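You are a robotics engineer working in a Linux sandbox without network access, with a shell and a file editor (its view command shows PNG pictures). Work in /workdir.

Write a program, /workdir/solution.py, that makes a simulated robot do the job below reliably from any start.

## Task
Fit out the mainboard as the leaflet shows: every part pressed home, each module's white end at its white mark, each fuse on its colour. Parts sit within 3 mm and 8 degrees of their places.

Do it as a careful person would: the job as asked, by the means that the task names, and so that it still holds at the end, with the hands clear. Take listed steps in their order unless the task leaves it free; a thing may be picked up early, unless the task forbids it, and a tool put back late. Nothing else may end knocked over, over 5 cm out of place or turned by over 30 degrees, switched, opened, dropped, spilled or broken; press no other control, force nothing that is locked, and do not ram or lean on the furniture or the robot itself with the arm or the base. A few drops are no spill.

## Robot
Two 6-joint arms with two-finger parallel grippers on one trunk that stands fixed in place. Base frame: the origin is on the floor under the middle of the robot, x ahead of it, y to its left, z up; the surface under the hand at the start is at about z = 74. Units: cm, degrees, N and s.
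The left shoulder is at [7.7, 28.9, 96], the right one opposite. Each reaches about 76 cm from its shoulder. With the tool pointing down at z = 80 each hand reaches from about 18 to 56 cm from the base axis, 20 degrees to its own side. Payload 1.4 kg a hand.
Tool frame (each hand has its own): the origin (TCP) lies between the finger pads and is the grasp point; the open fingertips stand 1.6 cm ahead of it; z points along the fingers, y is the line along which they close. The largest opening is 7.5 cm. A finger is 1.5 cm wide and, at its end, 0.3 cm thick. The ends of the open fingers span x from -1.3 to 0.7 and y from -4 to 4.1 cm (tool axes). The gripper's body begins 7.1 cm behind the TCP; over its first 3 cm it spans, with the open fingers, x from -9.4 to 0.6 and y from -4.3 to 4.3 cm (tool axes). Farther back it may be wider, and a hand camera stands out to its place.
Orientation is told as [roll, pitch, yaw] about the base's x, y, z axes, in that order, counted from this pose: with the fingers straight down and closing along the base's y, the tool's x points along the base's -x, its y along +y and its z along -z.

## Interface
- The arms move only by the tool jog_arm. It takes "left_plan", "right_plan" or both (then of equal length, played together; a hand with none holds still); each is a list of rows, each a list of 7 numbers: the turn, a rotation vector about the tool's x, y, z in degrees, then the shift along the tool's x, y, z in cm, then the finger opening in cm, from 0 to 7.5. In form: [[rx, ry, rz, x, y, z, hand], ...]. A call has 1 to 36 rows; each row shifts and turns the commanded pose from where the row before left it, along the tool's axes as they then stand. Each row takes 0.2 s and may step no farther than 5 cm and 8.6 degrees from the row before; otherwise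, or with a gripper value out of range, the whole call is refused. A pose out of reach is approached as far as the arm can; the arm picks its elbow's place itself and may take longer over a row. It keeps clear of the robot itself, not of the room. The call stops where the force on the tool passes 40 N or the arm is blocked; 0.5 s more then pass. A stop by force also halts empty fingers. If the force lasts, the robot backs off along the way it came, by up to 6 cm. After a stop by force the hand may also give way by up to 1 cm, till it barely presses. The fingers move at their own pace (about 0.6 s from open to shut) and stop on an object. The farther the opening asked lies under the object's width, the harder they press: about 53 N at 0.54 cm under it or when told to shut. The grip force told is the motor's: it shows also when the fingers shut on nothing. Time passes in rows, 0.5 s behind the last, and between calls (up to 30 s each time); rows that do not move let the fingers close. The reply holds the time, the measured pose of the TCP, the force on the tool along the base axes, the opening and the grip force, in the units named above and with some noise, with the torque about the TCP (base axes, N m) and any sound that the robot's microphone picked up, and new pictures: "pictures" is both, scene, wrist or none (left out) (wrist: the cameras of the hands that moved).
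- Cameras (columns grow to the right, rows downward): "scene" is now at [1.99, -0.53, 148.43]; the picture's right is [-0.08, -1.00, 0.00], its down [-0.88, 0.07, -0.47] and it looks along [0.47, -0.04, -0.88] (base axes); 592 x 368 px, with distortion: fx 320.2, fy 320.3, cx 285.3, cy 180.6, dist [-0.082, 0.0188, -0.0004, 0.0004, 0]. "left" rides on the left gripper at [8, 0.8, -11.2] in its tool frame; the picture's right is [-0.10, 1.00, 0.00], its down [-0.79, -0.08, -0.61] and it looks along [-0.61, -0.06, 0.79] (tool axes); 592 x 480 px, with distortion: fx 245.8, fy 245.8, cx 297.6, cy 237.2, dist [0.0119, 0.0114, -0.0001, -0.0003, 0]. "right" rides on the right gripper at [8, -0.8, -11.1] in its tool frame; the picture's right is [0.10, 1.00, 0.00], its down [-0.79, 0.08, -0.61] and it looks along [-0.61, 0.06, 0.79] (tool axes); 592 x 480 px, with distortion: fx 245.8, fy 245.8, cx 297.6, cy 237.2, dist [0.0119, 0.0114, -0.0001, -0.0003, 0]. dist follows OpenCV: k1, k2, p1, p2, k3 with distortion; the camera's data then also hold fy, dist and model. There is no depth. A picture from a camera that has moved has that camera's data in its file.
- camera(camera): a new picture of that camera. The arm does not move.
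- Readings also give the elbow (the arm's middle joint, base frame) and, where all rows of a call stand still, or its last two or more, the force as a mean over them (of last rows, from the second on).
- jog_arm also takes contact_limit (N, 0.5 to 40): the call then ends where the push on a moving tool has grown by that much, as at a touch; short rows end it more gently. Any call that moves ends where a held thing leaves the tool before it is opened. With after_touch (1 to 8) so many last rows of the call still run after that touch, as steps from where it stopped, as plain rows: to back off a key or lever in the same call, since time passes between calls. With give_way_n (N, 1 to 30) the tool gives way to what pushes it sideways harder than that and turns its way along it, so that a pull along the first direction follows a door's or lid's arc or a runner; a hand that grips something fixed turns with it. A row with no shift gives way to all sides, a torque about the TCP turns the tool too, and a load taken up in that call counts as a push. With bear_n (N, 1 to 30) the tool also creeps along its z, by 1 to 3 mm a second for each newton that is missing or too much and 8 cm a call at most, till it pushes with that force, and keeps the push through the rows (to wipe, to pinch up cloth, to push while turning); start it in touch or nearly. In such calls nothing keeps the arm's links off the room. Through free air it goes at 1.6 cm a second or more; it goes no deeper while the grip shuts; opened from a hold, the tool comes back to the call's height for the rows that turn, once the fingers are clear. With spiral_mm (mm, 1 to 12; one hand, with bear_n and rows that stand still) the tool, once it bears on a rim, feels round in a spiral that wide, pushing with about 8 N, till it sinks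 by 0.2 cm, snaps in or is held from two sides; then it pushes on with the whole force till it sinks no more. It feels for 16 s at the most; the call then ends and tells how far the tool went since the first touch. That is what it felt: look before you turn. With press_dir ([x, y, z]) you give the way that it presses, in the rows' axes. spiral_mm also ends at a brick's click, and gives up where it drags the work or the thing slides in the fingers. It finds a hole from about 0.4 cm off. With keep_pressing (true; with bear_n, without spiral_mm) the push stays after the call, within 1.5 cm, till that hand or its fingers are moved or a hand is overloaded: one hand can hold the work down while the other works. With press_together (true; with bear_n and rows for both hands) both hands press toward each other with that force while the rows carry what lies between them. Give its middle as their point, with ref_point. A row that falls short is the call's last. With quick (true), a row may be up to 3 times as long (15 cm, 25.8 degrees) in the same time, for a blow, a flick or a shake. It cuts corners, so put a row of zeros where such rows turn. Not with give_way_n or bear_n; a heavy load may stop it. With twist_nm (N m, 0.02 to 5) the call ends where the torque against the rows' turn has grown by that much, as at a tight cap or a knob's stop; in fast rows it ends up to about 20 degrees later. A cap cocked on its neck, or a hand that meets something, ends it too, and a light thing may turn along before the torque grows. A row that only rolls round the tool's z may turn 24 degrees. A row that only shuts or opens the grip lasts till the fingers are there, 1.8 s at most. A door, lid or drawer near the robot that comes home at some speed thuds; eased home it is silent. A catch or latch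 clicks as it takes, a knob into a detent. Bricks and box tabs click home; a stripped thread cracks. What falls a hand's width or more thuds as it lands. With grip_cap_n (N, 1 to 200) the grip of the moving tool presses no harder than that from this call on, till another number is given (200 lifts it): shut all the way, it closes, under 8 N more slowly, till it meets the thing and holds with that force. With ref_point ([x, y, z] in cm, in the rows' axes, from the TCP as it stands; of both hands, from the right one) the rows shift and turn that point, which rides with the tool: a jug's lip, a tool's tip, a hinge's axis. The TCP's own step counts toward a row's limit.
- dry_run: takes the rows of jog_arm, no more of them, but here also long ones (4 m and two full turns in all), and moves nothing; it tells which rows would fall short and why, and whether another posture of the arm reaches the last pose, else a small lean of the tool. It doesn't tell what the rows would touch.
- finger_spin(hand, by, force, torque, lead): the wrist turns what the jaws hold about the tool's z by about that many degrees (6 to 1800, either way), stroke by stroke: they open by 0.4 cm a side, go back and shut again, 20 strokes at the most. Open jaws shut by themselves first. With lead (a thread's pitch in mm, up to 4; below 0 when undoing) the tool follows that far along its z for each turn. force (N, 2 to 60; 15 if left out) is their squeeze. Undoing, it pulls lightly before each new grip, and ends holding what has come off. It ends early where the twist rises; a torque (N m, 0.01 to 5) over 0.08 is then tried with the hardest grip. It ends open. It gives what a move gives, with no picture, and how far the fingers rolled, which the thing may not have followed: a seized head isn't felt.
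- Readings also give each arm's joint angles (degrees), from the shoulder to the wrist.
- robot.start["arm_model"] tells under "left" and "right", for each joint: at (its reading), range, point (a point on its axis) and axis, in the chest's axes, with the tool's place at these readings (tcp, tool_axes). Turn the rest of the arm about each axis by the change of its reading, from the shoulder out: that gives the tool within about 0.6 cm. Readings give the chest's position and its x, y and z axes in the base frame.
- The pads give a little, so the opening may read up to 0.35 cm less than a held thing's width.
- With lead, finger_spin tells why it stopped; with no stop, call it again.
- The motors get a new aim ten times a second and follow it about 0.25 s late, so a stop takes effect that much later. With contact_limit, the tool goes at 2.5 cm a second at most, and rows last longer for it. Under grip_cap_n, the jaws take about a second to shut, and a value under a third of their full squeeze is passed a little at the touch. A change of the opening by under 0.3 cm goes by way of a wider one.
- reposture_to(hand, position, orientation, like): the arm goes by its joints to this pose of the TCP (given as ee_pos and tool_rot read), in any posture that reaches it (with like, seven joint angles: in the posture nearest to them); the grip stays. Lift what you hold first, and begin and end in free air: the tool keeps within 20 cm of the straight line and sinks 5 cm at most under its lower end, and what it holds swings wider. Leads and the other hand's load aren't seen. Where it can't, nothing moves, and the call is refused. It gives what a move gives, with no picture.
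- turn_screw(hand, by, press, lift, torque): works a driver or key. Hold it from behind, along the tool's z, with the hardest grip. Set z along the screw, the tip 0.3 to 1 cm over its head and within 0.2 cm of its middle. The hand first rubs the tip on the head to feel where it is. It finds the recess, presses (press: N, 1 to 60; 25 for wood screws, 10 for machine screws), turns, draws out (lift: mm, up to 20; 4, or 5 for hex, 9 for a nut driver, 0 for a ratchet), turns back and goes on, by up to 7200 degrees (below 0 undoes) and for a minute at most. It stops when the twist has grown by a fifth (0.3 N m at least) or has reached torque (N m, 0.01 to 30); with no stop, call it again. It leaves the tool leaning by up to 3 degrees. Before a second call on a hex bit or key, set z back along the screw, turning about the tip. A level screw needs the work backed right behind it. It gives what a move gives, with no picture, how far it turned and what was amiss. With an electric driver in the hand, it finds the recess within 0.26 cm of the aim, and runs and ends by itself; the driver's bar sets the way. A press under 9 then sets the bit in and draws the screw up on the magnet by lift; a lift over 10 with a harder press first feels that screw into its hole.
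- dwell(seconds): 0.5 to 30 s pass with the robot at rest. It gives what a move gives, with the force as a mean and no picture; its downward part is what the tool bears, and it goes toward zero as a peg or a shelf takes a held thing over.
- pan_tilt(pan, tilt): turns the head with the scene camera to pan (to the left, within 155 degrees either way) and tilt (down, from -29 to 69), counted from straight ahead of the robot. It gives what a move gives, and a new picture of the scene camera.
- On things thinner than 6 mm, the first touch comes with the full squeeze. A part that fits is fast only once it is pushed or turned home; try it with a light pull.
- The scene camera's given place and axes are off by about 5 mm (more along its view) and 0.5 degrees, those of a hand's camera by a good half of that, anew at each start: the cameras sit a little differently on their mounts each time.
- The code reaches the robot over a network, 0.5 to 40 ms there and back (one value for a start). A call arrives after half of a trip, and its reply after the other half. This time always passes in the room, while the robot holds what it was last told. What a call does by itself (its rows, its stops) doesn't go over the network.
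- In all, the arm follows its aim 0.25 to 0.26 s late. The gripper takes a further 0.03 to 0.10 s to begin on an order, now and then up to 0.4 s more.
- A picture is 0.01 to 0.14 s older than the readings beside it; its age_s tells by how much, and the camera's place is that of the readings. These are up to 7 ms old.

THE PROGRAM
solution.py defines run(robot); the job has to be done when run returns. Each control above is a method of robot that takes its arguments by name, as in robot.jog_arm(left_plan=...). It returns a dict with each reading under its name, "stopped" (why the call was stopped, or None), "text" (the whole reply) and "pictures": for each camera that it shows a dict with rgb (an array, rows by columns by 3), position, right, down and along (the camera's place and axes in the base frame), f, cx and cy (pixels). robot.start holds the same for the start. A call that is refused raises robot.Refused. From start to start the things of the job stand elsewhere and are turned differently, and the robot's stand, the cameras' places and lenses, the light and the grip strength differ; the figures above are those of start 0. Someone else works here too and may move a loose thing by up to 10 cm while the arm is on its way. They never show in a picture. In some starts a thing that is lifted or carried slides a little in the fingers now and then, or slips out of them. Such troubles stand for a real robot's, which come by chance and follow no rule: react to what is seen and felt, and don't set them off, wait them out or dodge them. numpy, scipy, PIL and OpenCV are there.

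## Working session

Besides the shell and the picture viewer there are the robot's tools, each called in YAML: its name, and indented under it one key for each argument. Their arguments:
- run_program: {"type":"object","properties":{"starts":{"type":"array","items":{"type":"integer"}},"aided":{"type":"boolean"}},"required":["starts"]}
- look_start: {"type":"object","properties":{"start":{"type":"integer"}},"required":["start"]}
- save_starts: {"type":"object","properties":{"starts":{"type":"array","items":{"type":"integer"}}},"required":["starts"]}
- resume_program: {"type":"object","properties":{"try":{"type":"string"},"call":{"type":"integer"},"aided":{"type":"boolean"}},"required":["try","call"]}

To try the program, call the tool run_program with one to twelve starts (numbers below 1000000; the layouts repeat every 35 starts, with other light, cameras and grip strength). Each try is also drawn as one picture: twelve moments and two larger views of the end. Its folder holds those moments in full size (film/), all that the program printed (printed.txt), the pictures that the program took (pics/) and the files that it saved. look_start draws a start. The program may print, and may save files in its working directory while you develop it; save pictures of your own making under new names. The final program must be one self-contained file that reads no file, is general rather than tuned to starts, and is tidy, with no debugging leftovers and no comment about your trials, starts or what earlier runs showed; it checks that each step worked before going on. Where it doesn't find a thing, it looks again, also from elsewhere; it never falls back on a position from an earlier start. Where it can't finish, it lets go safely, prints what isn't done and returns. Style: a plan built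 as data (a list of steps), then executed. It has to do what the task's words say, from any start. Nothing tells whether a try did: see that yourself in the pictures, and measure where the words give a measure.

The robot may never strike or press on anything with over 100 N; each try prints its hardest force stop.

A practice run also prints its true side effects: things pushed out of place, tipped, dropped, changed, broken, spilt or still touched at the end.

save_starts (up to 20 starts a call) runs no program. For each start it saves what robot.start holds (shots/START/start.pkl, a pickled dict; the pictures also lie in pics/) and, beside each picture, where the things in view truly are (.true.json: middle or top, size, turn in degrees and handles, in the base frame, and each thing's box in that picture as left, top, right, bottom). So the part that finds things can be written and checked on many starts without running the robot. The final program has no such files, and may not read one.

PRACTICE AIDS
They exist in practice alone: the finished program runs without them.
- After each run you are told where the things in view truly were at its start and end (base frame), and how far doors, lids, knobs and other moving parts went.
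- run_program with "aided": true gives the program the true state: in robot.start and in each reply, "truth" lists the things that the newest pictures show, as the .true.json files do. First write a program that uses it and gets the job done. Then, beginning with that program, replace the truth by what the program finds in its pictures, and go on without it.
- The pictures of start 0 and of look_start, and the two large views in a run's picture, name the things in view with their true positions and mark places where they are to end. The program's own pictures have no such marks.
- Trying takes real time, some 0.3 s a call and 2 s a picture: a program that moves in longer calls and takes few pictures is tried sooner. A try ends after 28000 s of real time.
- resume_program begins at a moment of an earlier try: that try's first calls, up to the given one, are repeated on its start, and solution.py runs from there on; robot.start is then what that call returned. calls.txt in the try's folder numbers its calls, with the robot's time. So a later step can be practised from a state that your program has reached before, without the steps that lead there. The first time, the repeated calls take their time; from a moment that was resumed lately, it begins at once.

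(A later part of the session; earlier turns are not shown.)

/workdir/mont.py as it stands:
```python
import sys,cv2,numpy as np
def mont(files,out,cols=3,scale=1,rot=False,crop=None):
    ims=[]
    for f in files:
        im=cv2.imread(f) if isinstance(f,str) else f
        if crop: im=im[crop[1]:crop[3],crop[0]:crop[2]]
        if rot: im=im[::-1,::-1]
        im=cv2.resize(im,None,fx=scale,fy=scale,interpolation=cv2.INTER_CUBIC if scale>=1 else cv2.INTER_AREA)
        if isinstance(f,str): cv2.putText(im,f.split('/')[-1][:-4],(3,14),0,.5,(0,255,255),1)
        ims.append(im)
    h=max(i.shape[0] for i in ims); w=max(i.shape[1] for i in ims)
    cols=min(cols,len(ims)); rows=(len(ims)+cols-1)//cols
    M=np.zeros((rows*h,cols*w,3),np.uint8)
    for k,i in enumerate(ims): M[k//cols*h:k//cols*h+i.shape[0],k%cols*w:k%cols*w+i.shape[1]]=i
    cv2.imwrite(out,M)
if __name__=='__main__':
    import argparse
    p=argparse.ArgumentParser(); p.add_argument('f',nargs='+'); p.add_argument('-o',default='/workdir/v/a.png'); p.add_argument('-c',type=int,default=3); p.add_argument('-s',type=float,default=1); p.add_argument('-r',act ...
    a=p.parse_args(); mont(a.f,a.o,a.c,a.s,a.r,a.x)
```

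View /workdir/v/a.png

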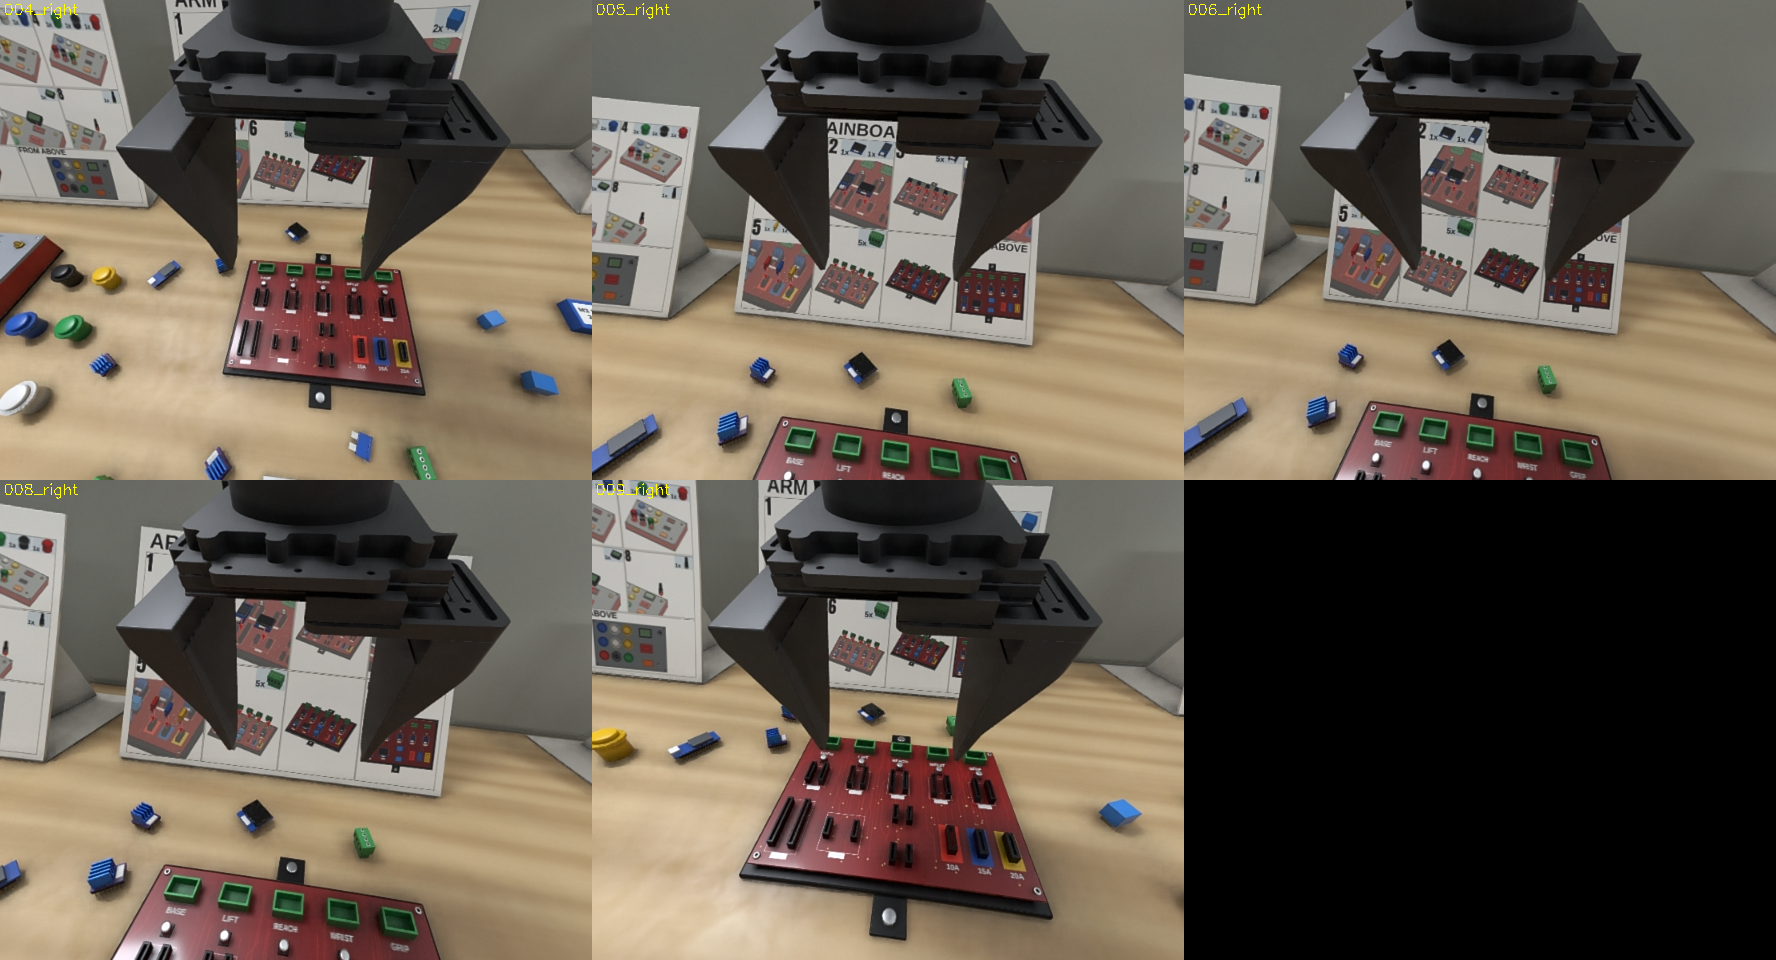

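```bash
cd /workdir; ls runs/004_start0/film; python3 -c "
import cv2
print(cv2.imread('runs/004_start0/film.png').shape)
im=cv2.imread('runs/004_start0/pics/003_scene.png')
cv2.imwrite('v/b.png',cv2.resize(im[50:330,130:460],None,fx=4,fy=4,interpolation=cv2.INTER_CUBIC))"
```

```text
00_0s.png
01_0s.png
02_5s.png
03_5s.png
04_6s.png
05_6s.png
06_12s.png
07_12s.png
08_18s.png
09_18s.png
10_18s.png
11_18s.png
(1000, 1280, 3)
```

View /workdir/runs/004_start0/film.png

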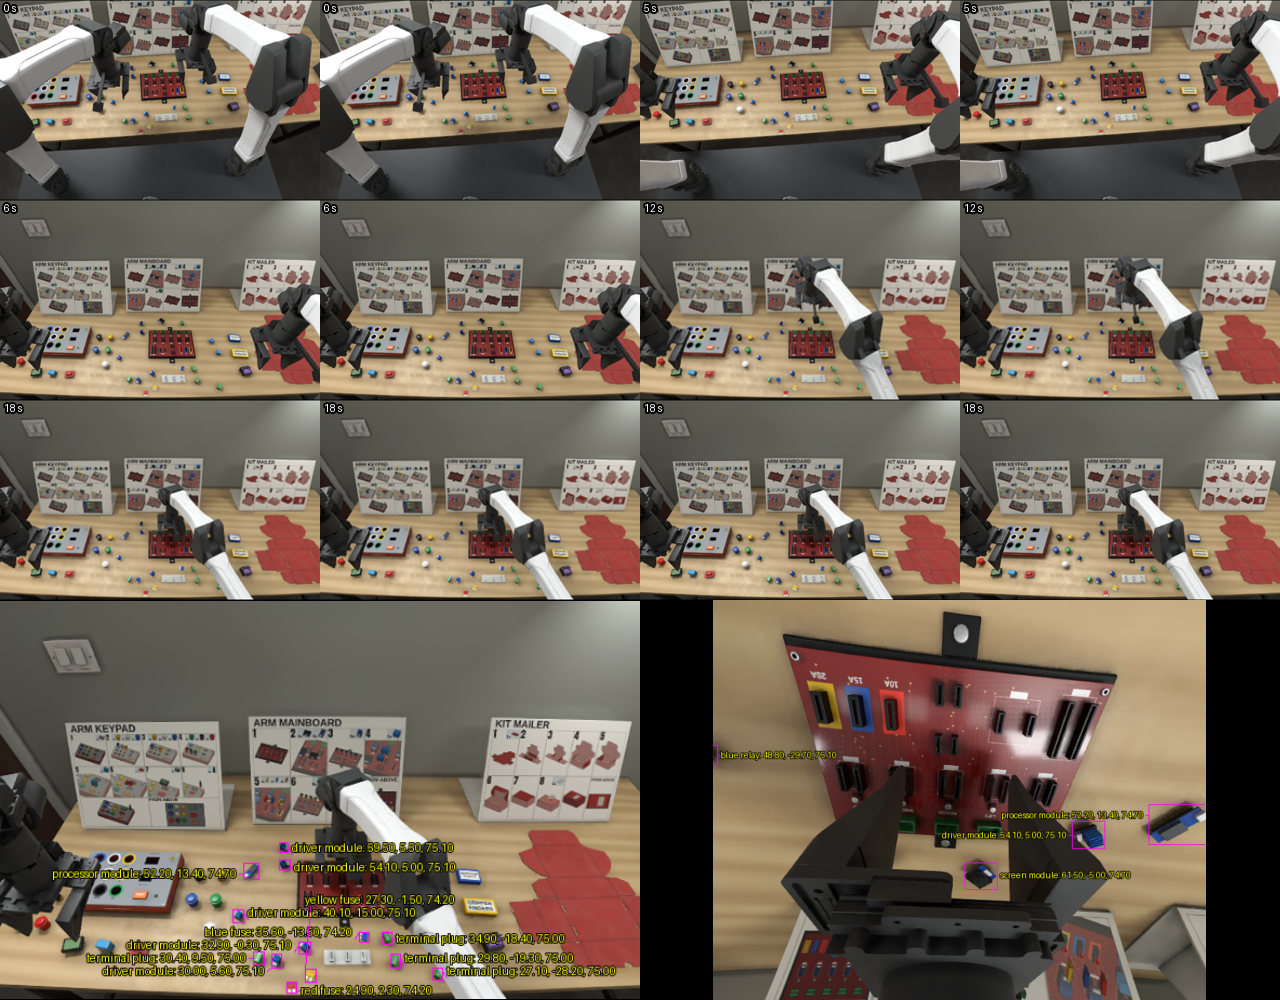

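View /workdir/v/b.png

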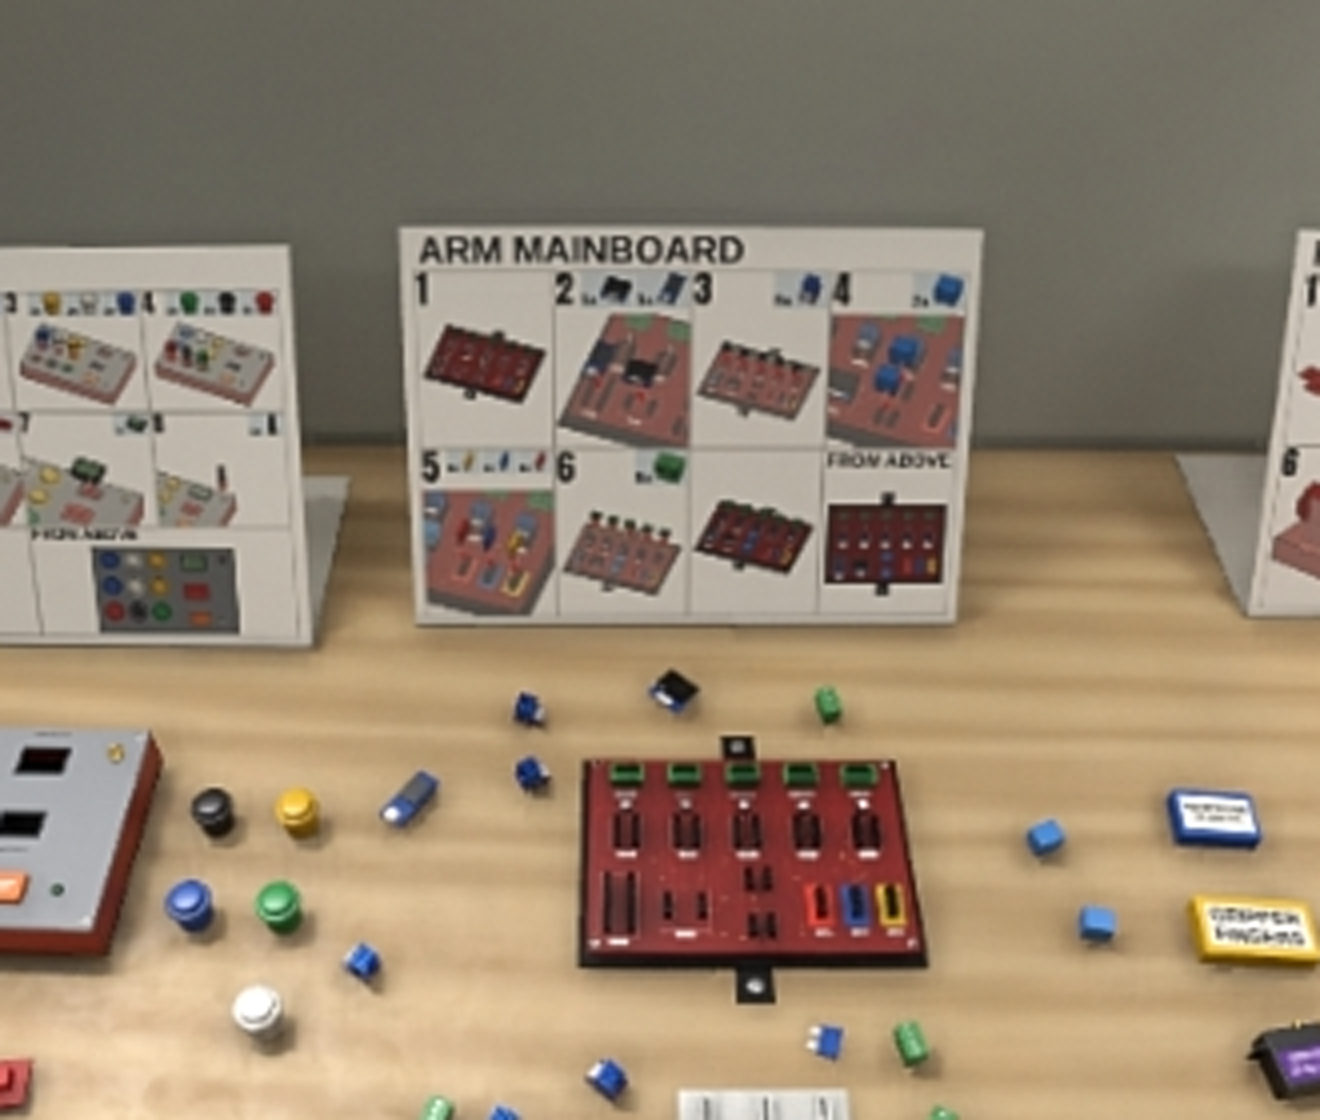

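```bash
cd /workdir; cat > kin.py <<'E'
import numpy as np, pickle
from scipy.spatial.transform import Rotation as Rot
R0=np.diag([-1.,1,-1])
def rpy(a): return Rot.from_euler('xyz',a,degrees=True).as_matrix()@R0
def to_rpy(R): return Rot.from_matrix(R@R0).as_euler('xyz',degrees=True)
def rv(v):
    v=np.asarray(v,float); t=np.sqrt(v@v)
    if t<1e-12: return np.eye(3)
    x,y,z=v/t; K=np.array([[0,-z,y],[z,0,-x],[-y,x,0]])
    return np.eye(3)+np.sin(t)*K+(1-np.cos(t))*K@K
def logr(R): return Rot.from_matrix(R).as_rotvec()
def T(R,p):
    M=np.eye(4); M[:3,:3]=R; M[:3,3]=p; return M
J=[0,1,3,4,5,6]
class Kin:
    def __init__(s,start,h):
        m=start['arm_model'][h]; s.q0=np.array(m['at'])[J]; s.lim=np.array(m['range'])[J]
        s.pt=np.array(m['point'])[J]+start['chest position']; a=np.array(m['axis'])[J]; s.ax=a/np.linalg.norm(a,axis=1)[:,None]
        u,_,v=np.linalg.svd(np.array(m['tool_axes']).T)
        s.T0=T(u@v,np.array(m['tcp'])+start['chest position'])
    def fk(s,q,jac=False):
        R=np.eye(3);p=np.zeros(3);A=[];P=[]
        for i in range(6):
            A.append(R@s.ax[i]);P.append(R@s.pt[i]+p)
            Ri=rv(s.ax[i]*np.radians(q[i]-s.q0[i])); p=p+R@(s.pt[i]-Ri@s.pt[i]); R=R@Ri
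        M=T(R,p)@s.T0
        if not jac: return M
        A=np.array(A);P=np.array(P)
        return M,np.vstack([np.cross(A,M[:3,3]-P).T,A.T]),P
    def ik(s,M,q=None,margin=0):
        if q is None:
            d=M[:3,3]-s.pt[0]; q=np.array([-np.degrees(np.arctan2(d[1],d[0]))*-s.ax[0][2],35,70,70,90,0.])
            M0=s.fk(q); x=M0[:3,:3].T@M[:3,0]; q[5]=np.clip(np.degrees(np.arctan2(x[1],x[0]))*np.sign(s.fk(q,True)[1][3:,5]@M0[:3,2]),-118,118)
        W=np.array([1,1,1,15,15,15.])
        for it in range(40):
            C,Jm,_=s.fk(q,True); e=np.r_[M[:3,3]-C[:3,3],logr(M[:3,:3]@C[:3,:3].T)]*W
            if e@e<1e-4: return q
            Jw=Jm*W[:,None]; dq=np.degrees(np.linalg.solve(Jw.T@Jw+np.eye(6)*.3,Jw.T@e))
            q=np.clip(q+dq*min(1,25/np.abs(dq).max()),s.lim[:,0]+margin,s.lim[:,1]-margin)
        return None
if __name__=='__main__':
    st=pickle.load(open('shots/0/start.pkl','rb')); L=pickle.load(open('runs/004_start0/log.pkl','rb'))
    k=Kin(st,'right')
    for r in L:
        M=k.fk(np.array(r['right_joint angles'])[J]); print(np.round(M[:3,3]-r['right_ee_pos'],2),np.round(to_rpy(M[:3,:3])-r['right_tool_rot'],2))
    for pitch in [0,-10,-20,-30,-40]:
        out=[]
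        for y in [10,5,0,-5,-10,-15,-20,-30]:
            xs=[x for x in range(30,80) if (q:=k.ik(T(rpy([0,pitch,0]),[x,y,78]))) is not None and q[2]>25]
            out.append((y,max(xs) if xs else None))
        print(pitch,out)
    for yaw in [90,135,-60]:
        out=[]
        for y in [10,5,0,-5,-10,-15,-20,-30]:
            xs=[x for x in range(30,80) if (q:=k.ik(T(rpy([0,0,yaw]),[x,y,78]))) is not None and q[2]>25]
            out.append((y,max(xs) if xs else None))
        print('yaw',yaw,out)
    print(k.fk([0,0,90,90,90,0],True)[2].round(2),k.fk([0,0,90,90,90,0]).round(2))
E
python3 kin.py
cat > an2.py <<'E'
import pickle,cv2,numpy as np
def proj(c,P):
    R=np.array([c['right'],c['down'],c['along']]); X=(P-np.array(c['position']))@R.T
    x=X[...,0]/X[...,2];y=X[...,1]/X[...,2];r=x*x+y*y;k=c['dist'];f=1+k[0]*r+k[1]*r*r
    return c['f']*(x*f+2*k[2]*x*y+k[3]*(r+2*x*x))+c['cx'],c['fy']*(y*f+k[2]*(r+2*y*y)+2*k[3]*x*y)+c['cy']
ims=[]
for s in range(35):
    d=pickle.load(open(f'shots/{s}/start.pkl','rb'));c=d['pictures']['scene']
    X,Y=np.meshgrid(np.arange(75,15,-.25),np.arange(35,-35,-.25),indexing='ij')
    u,v=proj(c,np.stack([X,Y,X*0+75],-1))
    im=cv2.remap(c['rgb'][:,:,::-1].copy(),u.astype('f4'),v.astype('f4'),cv2.INTER_LINEAR)
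    for x in (40,50,60): cv2.line(im,(0,(75-x)*4),(280,(75-x)*4),(0,255,255))
    cv2.line(im,(140,0),(140,240),(0,255,255)); cv2.putText(im,str(s),(3,235),0,.6,(255,255,255),2)
    ims.append(im)
cv2.imwrite('v/a.png',np.vstack([np.hstack(ims[i:i+7]) for i in range(0,35,7)]))
E
python3 an2.py
```

```text
[-0.01 -0.01  0.02] [ 0.01 -0.11  0.01]
[0.   0.01 0.01] [ 0.   -0.05  0.01]
[0.   0.01 0.01] [ 0.   -0.05  0.01]
[-0.01  0.01 -0.03] [ 0.09 -0.02  0.03]
[-0.01 -0.   -0.  ] [-0.01 -0.06  0.05]
[-0.04  0.02 -0.08] [ 0.01  0.07 -0.05]
[-0.04  0.03 -0.07] [-0.08  0.05  0.04]
[-0.05  0.02 -0.04] [-0.02  0.06  0.06]
[-0.07 -0.01 -0.03] [-0.06 -0.    0.09]
[-0.03 -0.04  0.01] [0.07 0.04 0.02]
0 [(10, 36), (5, 41), (0, 45), (-5, 48), (-10, 50), (-15, 52), (-20, 53), (-30, 54)]
-10 [(10, 40), (5, 45), (0, 49), (-5, 52), (-10, 54), (-15, 56), (-20, 57), (-30, 58)]
-20 [(10, 44), (5, 49), (0, 53), (-5, 56), (-10, 59), (-15, 60), (-20, 62), (-30, 63)]
-30 [(10, 49), (5, 54), (0, 58), (-5, 61), (-10, 63), (-15, 65), (-20, 66), (-30, 67)]
-40 [(10, 53), (5, 58), (0, 62), (-5, 65), (-10, 67), (-15, 69), (-20, 70), (-30, 71)]
yaw 90 [(10, 34), (5, 41), (0, 46), (-5, 50), (-10, 53), (-15, 55), (-20, 57), (-30, 58)]
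yaw 135 [(10, 39), (5, 45), (0, 50), (-5, 54), (-10, 56), (-15, 58), (-20, 52), (-30, None)]
yaw -60 [(10, 42), (5, 46), (0, 49), (-5, 52), (-10, 54), (-15, 55), (-20, 56), (-30, 56)]
[[  5.98 -30.    91.89]
 [  7.98 -30.    95.98]
 [  7.98 -30.   122.38]
 [ 32.48 -29.99 128.38]
 [ 36.43 -29.99 120.98]
 [ 32.47 -29.99 117.45]] [[ -1.    -0.     0.    28.08]
 [ -0.     1.    -0.   -30.  ]
 [ -0.    -0.    -1.   104.36]
 [  0.     0.     0.     1.  ]]
```

View /workdir/v/a.png

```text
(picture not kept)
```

```bash
cd /workdir
cat > dev.py <<'E'
import numpy as np, pickle
from kin import *
LOG=[]
OUT=open('out.txt','w')
def P(*a): print(*a,file=OUT,flush=True)
def save(): pickle.dump(LOG,open('log.pkl','wb'))
class A:
    def __init__(s,robot,h):
        s.r=robot; s.h=h; s.last=robot.start; s.g=robot.start[h+'_finger_gap']; s.g=min(7.5,s.g); s.k=Kin(pickle.load(open('/workdir/shots/0/start.pkl','rb')),h)
    @property
    def M(s): return T(rpy(s.last[s.h+'_tool_rot']),s.last[s.h+'_ee_pos'])
    @property
    def q(s): return np.array(s.last[s.h+'_joint angles'])[J]
    def jog(s,rows,pic='none',tag='',**k):
        r=s.r.jog_arm(**{s.h+'_plan':[[float(x) for x in w] for w in rows]},pictures=pic,**k)
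        s.last=r; s.g=rows[-1][6]; r=dict(r); r['hand']=s.h; r['rows']=rows; r['tag']=tag; LOG.append(r); h=s.h
        extra=[l for l in r['text'].split('\n') if l.split(':')[0] not in r and 'allow a turn' not in l]
        P(len(LOG),tag,h[0],r[h+'_ee_pos'],r[h+'_tool_rot'],'F',r[h+'_ft_force'],'g',r[h+'_finger_gap'],r[h+'_finger_force'],r['stopped'],r['time'],extra)
        return r
    def go(s,p,o=None,g=None,pic='none',hold=1,step=3,**k):
        M=p if o is None else T(rpy(o),p); g=s.g if g is None else g; C=s.M
        w=logr(C[:3,:3].T@M[:3,:3]); d=M[:3,3]-C[:3,3]
        n=int(max(1,np.ceil(np.linalg.norm(d)/step),np.ceil(np.degrees(np.linalg.norm(w))/8)))
        rows=[];Rc=C[:3,:3]
        for i in range(n):
            rows.append([*np.degrees(w/n),*(Rc.T@d/n),g]); Rc=Rc@rv(w/n)
        rows+=[[0,0,0,0,0,0,g]]*hold
        return s.jog(rows,pic,**k)
    def ok(s,M):
        q=s.k.ik(M,margin=4); return q is not None and q[2]>22
def tilt(yaw,t): return rv([0,0,np.radians(yaw)])@rv([0,np.radians(t),0])@R0
E
cat > solution.py <<'E'
import sys; sys.path.insert(0,'/workdir')
from dev import *
def run(robot):
    L=A(robot,'left');R=A(robot,'right')
    rng=np.random.default_rng(0)
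    L.go([25,38,100],[0,0,0])
    def views(a,cs,n,dist=(13,22),zmin=81):
        for c in cs:
            Ms=[]
            while len(Ms)<n:
                Rm=tilt(rng.uniform(-100,100),rng.uniform(-30,35))@rv([np.radians(rng.uniform(-15,15)),0,0])
                cam=np.array([8,0,-11.1]); ang=np.radians(rng.uniform(10,25)); d=rng.uniform(*dist)
                p=np.array(c)-Rm@(cam+d*np.array([-np.sin(ang),0,np.cos(ang)]))
                p[2]=max(p[2],zmin)
                M=T(Rm,p)
                if a.ok(M) and p[0]<58 and (M@[8,0,-11,1])[2]>84 and (M@[-9.4,0,-7,1])[2]>82: Ms.append(M)
            Ms.sort(key=lambda M:to_rpy(M[:3,:3])[2])
            for M in Ms:
                a.go(M); a.go(M,pic='wrist',tag='view')
    views(R,[(48,-8,75)],10,(18,26))
    views(R,[(44,-13,75),(44,-3,75),(53,-10,75)],4)
    views(R,[(34,-16,75),(44,-31,75),(31,-8,75)],4,(10,16),80)
    R.go([25,-38,100],[0,0,0])
    views(L,[(46,-3,75)],4,(18,26))
    views(L,[(53,9,75),(29,4,75)],5,(10,16),80)
    save()
E
```

```text
(no output)
```

run_program:
  starts: [0]
  aided: true

```text
start 0: the program ran to its end; ended at 160 s after 98 calls; force stops 0; side effects: none; picture: runs/005_start0/film.png
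truly, at the start (base frame, cm): processor module middle [52.2, 13.4, 74.7], turned -124.0 degrees; screen module middle [61.5, -5.0, 74.7], turned -133.0 degrees; driver module middle [30.0, 5.6, 75.1], turned -116.0 degrees; driver module middle [32.9, -0.3, 75.1], turned 141.0 degrees; driver module middle [54.1, 5.0, 75.1], turned 29.0 degrees; driver module middle [40.1, 15.0, 75.1], turned 148.0 degrees; driver module middle [59.5, 5.5, 75.1], turned -15.0 degrees; blue relay middle [48.8, -29.7, 75.1], turned 111.0 degrees; blue relay middle [42.5, -31.6, 75.1], turned -102.0 degrees; red fuse middle [24.9, 2.3, 74.2], turned 3.0 degrees; blue fuse middle [35.6, -13.5, 74.2], turned -106.0 degrees; yellow fuse middle [27.3, -1.5, 74.2], turned -25.0 degrees; terminal plug middle [30.4, 9.5, 75.0], turned -19.0 degrees; terminal plug middle [27.1, -28.2, 75.0], turned -34.0 degrees; terminal plug middle [34.9, -18.4, 75.0], turned 13.0 degrees; terminal plug middle [60.0, -16.2, 75.0], turned 12.0 degrees
truly, at the end (base frame, cm): processor module middle [52.2, 13.4, 74.7], turned -124.0 degrees; screen module middle [61.5, -5.0, 74.7], turned -133.0 degrees; driver module middle [30.0, 5.6, 75.1], turned -116.0 degrees; driver module middle [32.9, -0.3, 75.1], turned 141.0 degrees; driver module middle [54.1, 5.0, 75.1], turned 29.0 degrees; driver module middle [40.1, 15.0, 75.1], turned 148.0 degrees; driver module middle [59.5, 5.5, 75.1], turned -15.0 degrees; blue relay middle [48.8, -29.7, 75.1], turned 111.0 degrees; blue relay middle [42.5, -31.6, 75.1], turned -102.0 degrees; red fuse middle [24.9, 2.3, 74.2], turned 3.0 degrees; blue fuse middle [35.6, -13.5, 74.2], turned -106.0 degrees; yellow fuse middle [27.3, -1.5, 74.2], turned -25.0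 degrees; terminal plug middle [30.4, 9.5, 75.0], turned -19.0 degrees; terminal plug middle [27.1, -28.2, 75.0], turned -34.0 degrees; terminal plug middle [34.9, -18.4, 75.0], turned 13.0 degrees; terminal plug middle [60.0, -16.2, 75.0], turned 12.0 degrees
```

```bash
cd /workdir; head -12 runs/005_start0/out.txt | cut -c1-260; python3 - <<'E'
import pickle,cv2,numpy as np
from mont import mont
L=pickle.load(open('runs/005_start0/log.pkl','rb'))
V=[r for r in L if r['tag']=='view']
print(len(V), V[0]['truth'][0] if isinstance(V[0]['truth'],list) else V[0]['truth'].keys())
print(set(t['name'] for r in V for t in r['truth']))
ims=[]
for i,r in enumerate(V):
    im=r['pictures'][r['hand']]['rgb'][::-1,::-1,::-1].copy(); cv2.imwrite(f'v/w{i:02d}.png',im)
    im=im[150:].copy(); cv2.putText(im,str(i),(5,40),0,1.5,(0,255,255),3); ims.append(im)
mont(ims,'v/a.png',7,.45)
E
```

```text
1  l [24.89, 38.13, 100.04] [0.6, 0.4, 0.2] F [3.5, -1.0, 1.0] g 7.5 0.1 None 2.8 []
2  r [50.55, -13.97, 82.0] [-1.5, 26.1, -64.6] F [-8.7, 0.1, -1.5] g 7.49 0.1 None 5.5 []
3 view r [52.57, -13.55, 82.44] [2.5, 24.8, -63.3] F [12.6, 0.6, -1.4] g 7.49 0.1 None 6.8 []
4  r [46.13, -9.4, 84.18] [11.3, -14.3, -19.5] F [5.4, 2.0, 0.4] g 7.49 0.0 None 9.2 []
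5 view r [45.87, -9.5, 82.58] [11.7, -16.2, -18.7] F [6.9, 2.9, -1.6] g 7.49 0.1 None 10.2 []
6  r [48.93, -7.22, 84.96] [-2.6, -10.1, 14.2] F [-2.2, -1.2, 1.0] g 7.49 0.1 None 12.0 []
7 view r [48.76, -7.35, 84.64] [-2.9, -9.0, 14.4] F [-3.8, -1.9, -0.2] g 7.49 0.0 None 12.9 []
8  r [50.08, -10.23, 87.46] [13.4, -12.0, 27.4] F [1.3, 0.1, -0.7] g 7.49 0.1 None 14.3 []
9 view r [50.22, -10.35, 88.43] [13.7, -12.6, 27.5] F [12.4, 4.6, 1.8] g 7.49 0.0 None 15.2 []
10  r [47.59, -6.65, 82.25] [-13.0, -16.2, 34.6] F [2.7, 2.7, -0.7] g 7.49 0.0 None 16.8 []
11 view r [47.86, -6.16, 82.6] [-13.0, -17.6, 34.3] F [0.9, -0.2, -0.4] g 7.49 0.0 None 17.7 []
12  r [48.56, -9.63, 84.67] [10.5, -4.9, 37.3] F [-2.2, -0.1, -1.6] g 7.49 0.0 None 19.3 []
48 {'name': 'processor module', 'centre': [52.2, 13.4, 74.7], 'size': [1.8, 4.4, 1.4], 'yaw': -124.0, 'tilt': 0, 'foot_top_z': [74.0, 75.4]}
{'yellow fuse', 'driver module', 'terminal plug', 'red fuse', 'processor module', 'blue fuse', 'blue relay', 'screen module'}
```

View /workdir/v/a.png

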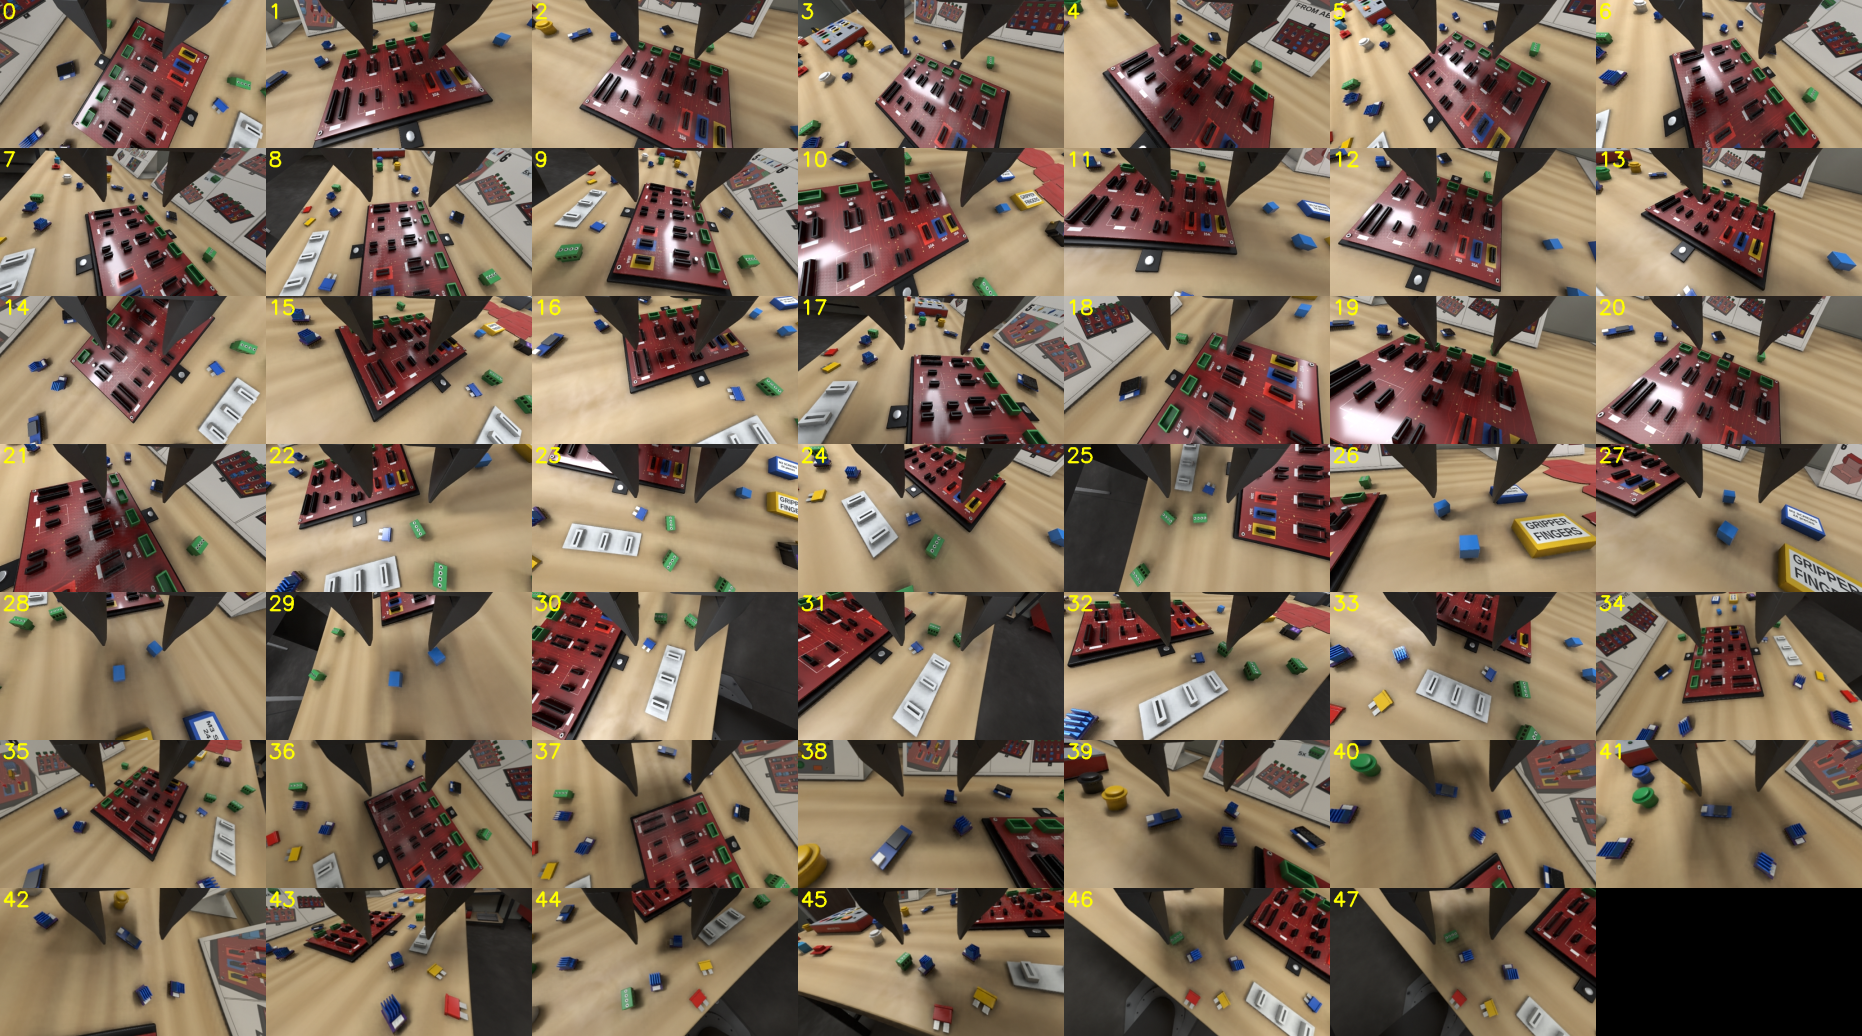

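```bash
cd /workdir; python3 - <<'E'
import cv2,numpy as np
a=cv2.imread('v/w19.png')[230:480,0:500]; b=cv2.imread('v/w18.png')[215:480,80:580]
cv2.imwrite('v/a.png',cv2.resize(np.vstack([a,b]),None,fx=2.8,fy=2.8,interpolation=cv2.INTER_CUBIC))
import pickle,json,glob
L=pickle.load(open('runs/005_start0/log.pkl','rb'))
V=[r for r in L if r['tag']=='view']
print([ (t['name'],t.get('box')) for t in V[38]['truth']][:4])
from mont import mont
best={}
for i,r in enumerate(V):
    for t in r['truth']:
        if 'box' in t:
            b=t['box']; c=np.array(r['pictures'][r['hand']]['position']); d=np.linalg.norm(c-t['centre'])
            if b[1]>3 and b[0]>3 and b[2]<588 and b[3]<230: best.setdefault(t['name'].replace('red ','').replace('yellow ','').replace('blue f','f'),[]).append((d,i,b))
ims=[]
for n,l in best.items():
    for d,i,b in sorted(l)[:7]:
        im=cv2.imread(f'v/w{i:02d}.png'); cx=591-(b[0]+b[2])/2; cy=479-(b[1]+b[3])/2; w=int(max(b[2]-b[0],b[3]-b[1])*1.2)
        ims.append(cv2.resize(cv2.getRectSubPix(im,(w,w),(cx,cy)),(220,220),interpolation=cv2.INTER_CUBIC))
    while len(ims)%7: ims.append(ims[0]*0)
mont(ims,'v/b.png',7) if ims else print('none')
E
```

```text
[('processor module', None), ('screen module', None), ('driver module', None), ('driver module', None)]
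none
```

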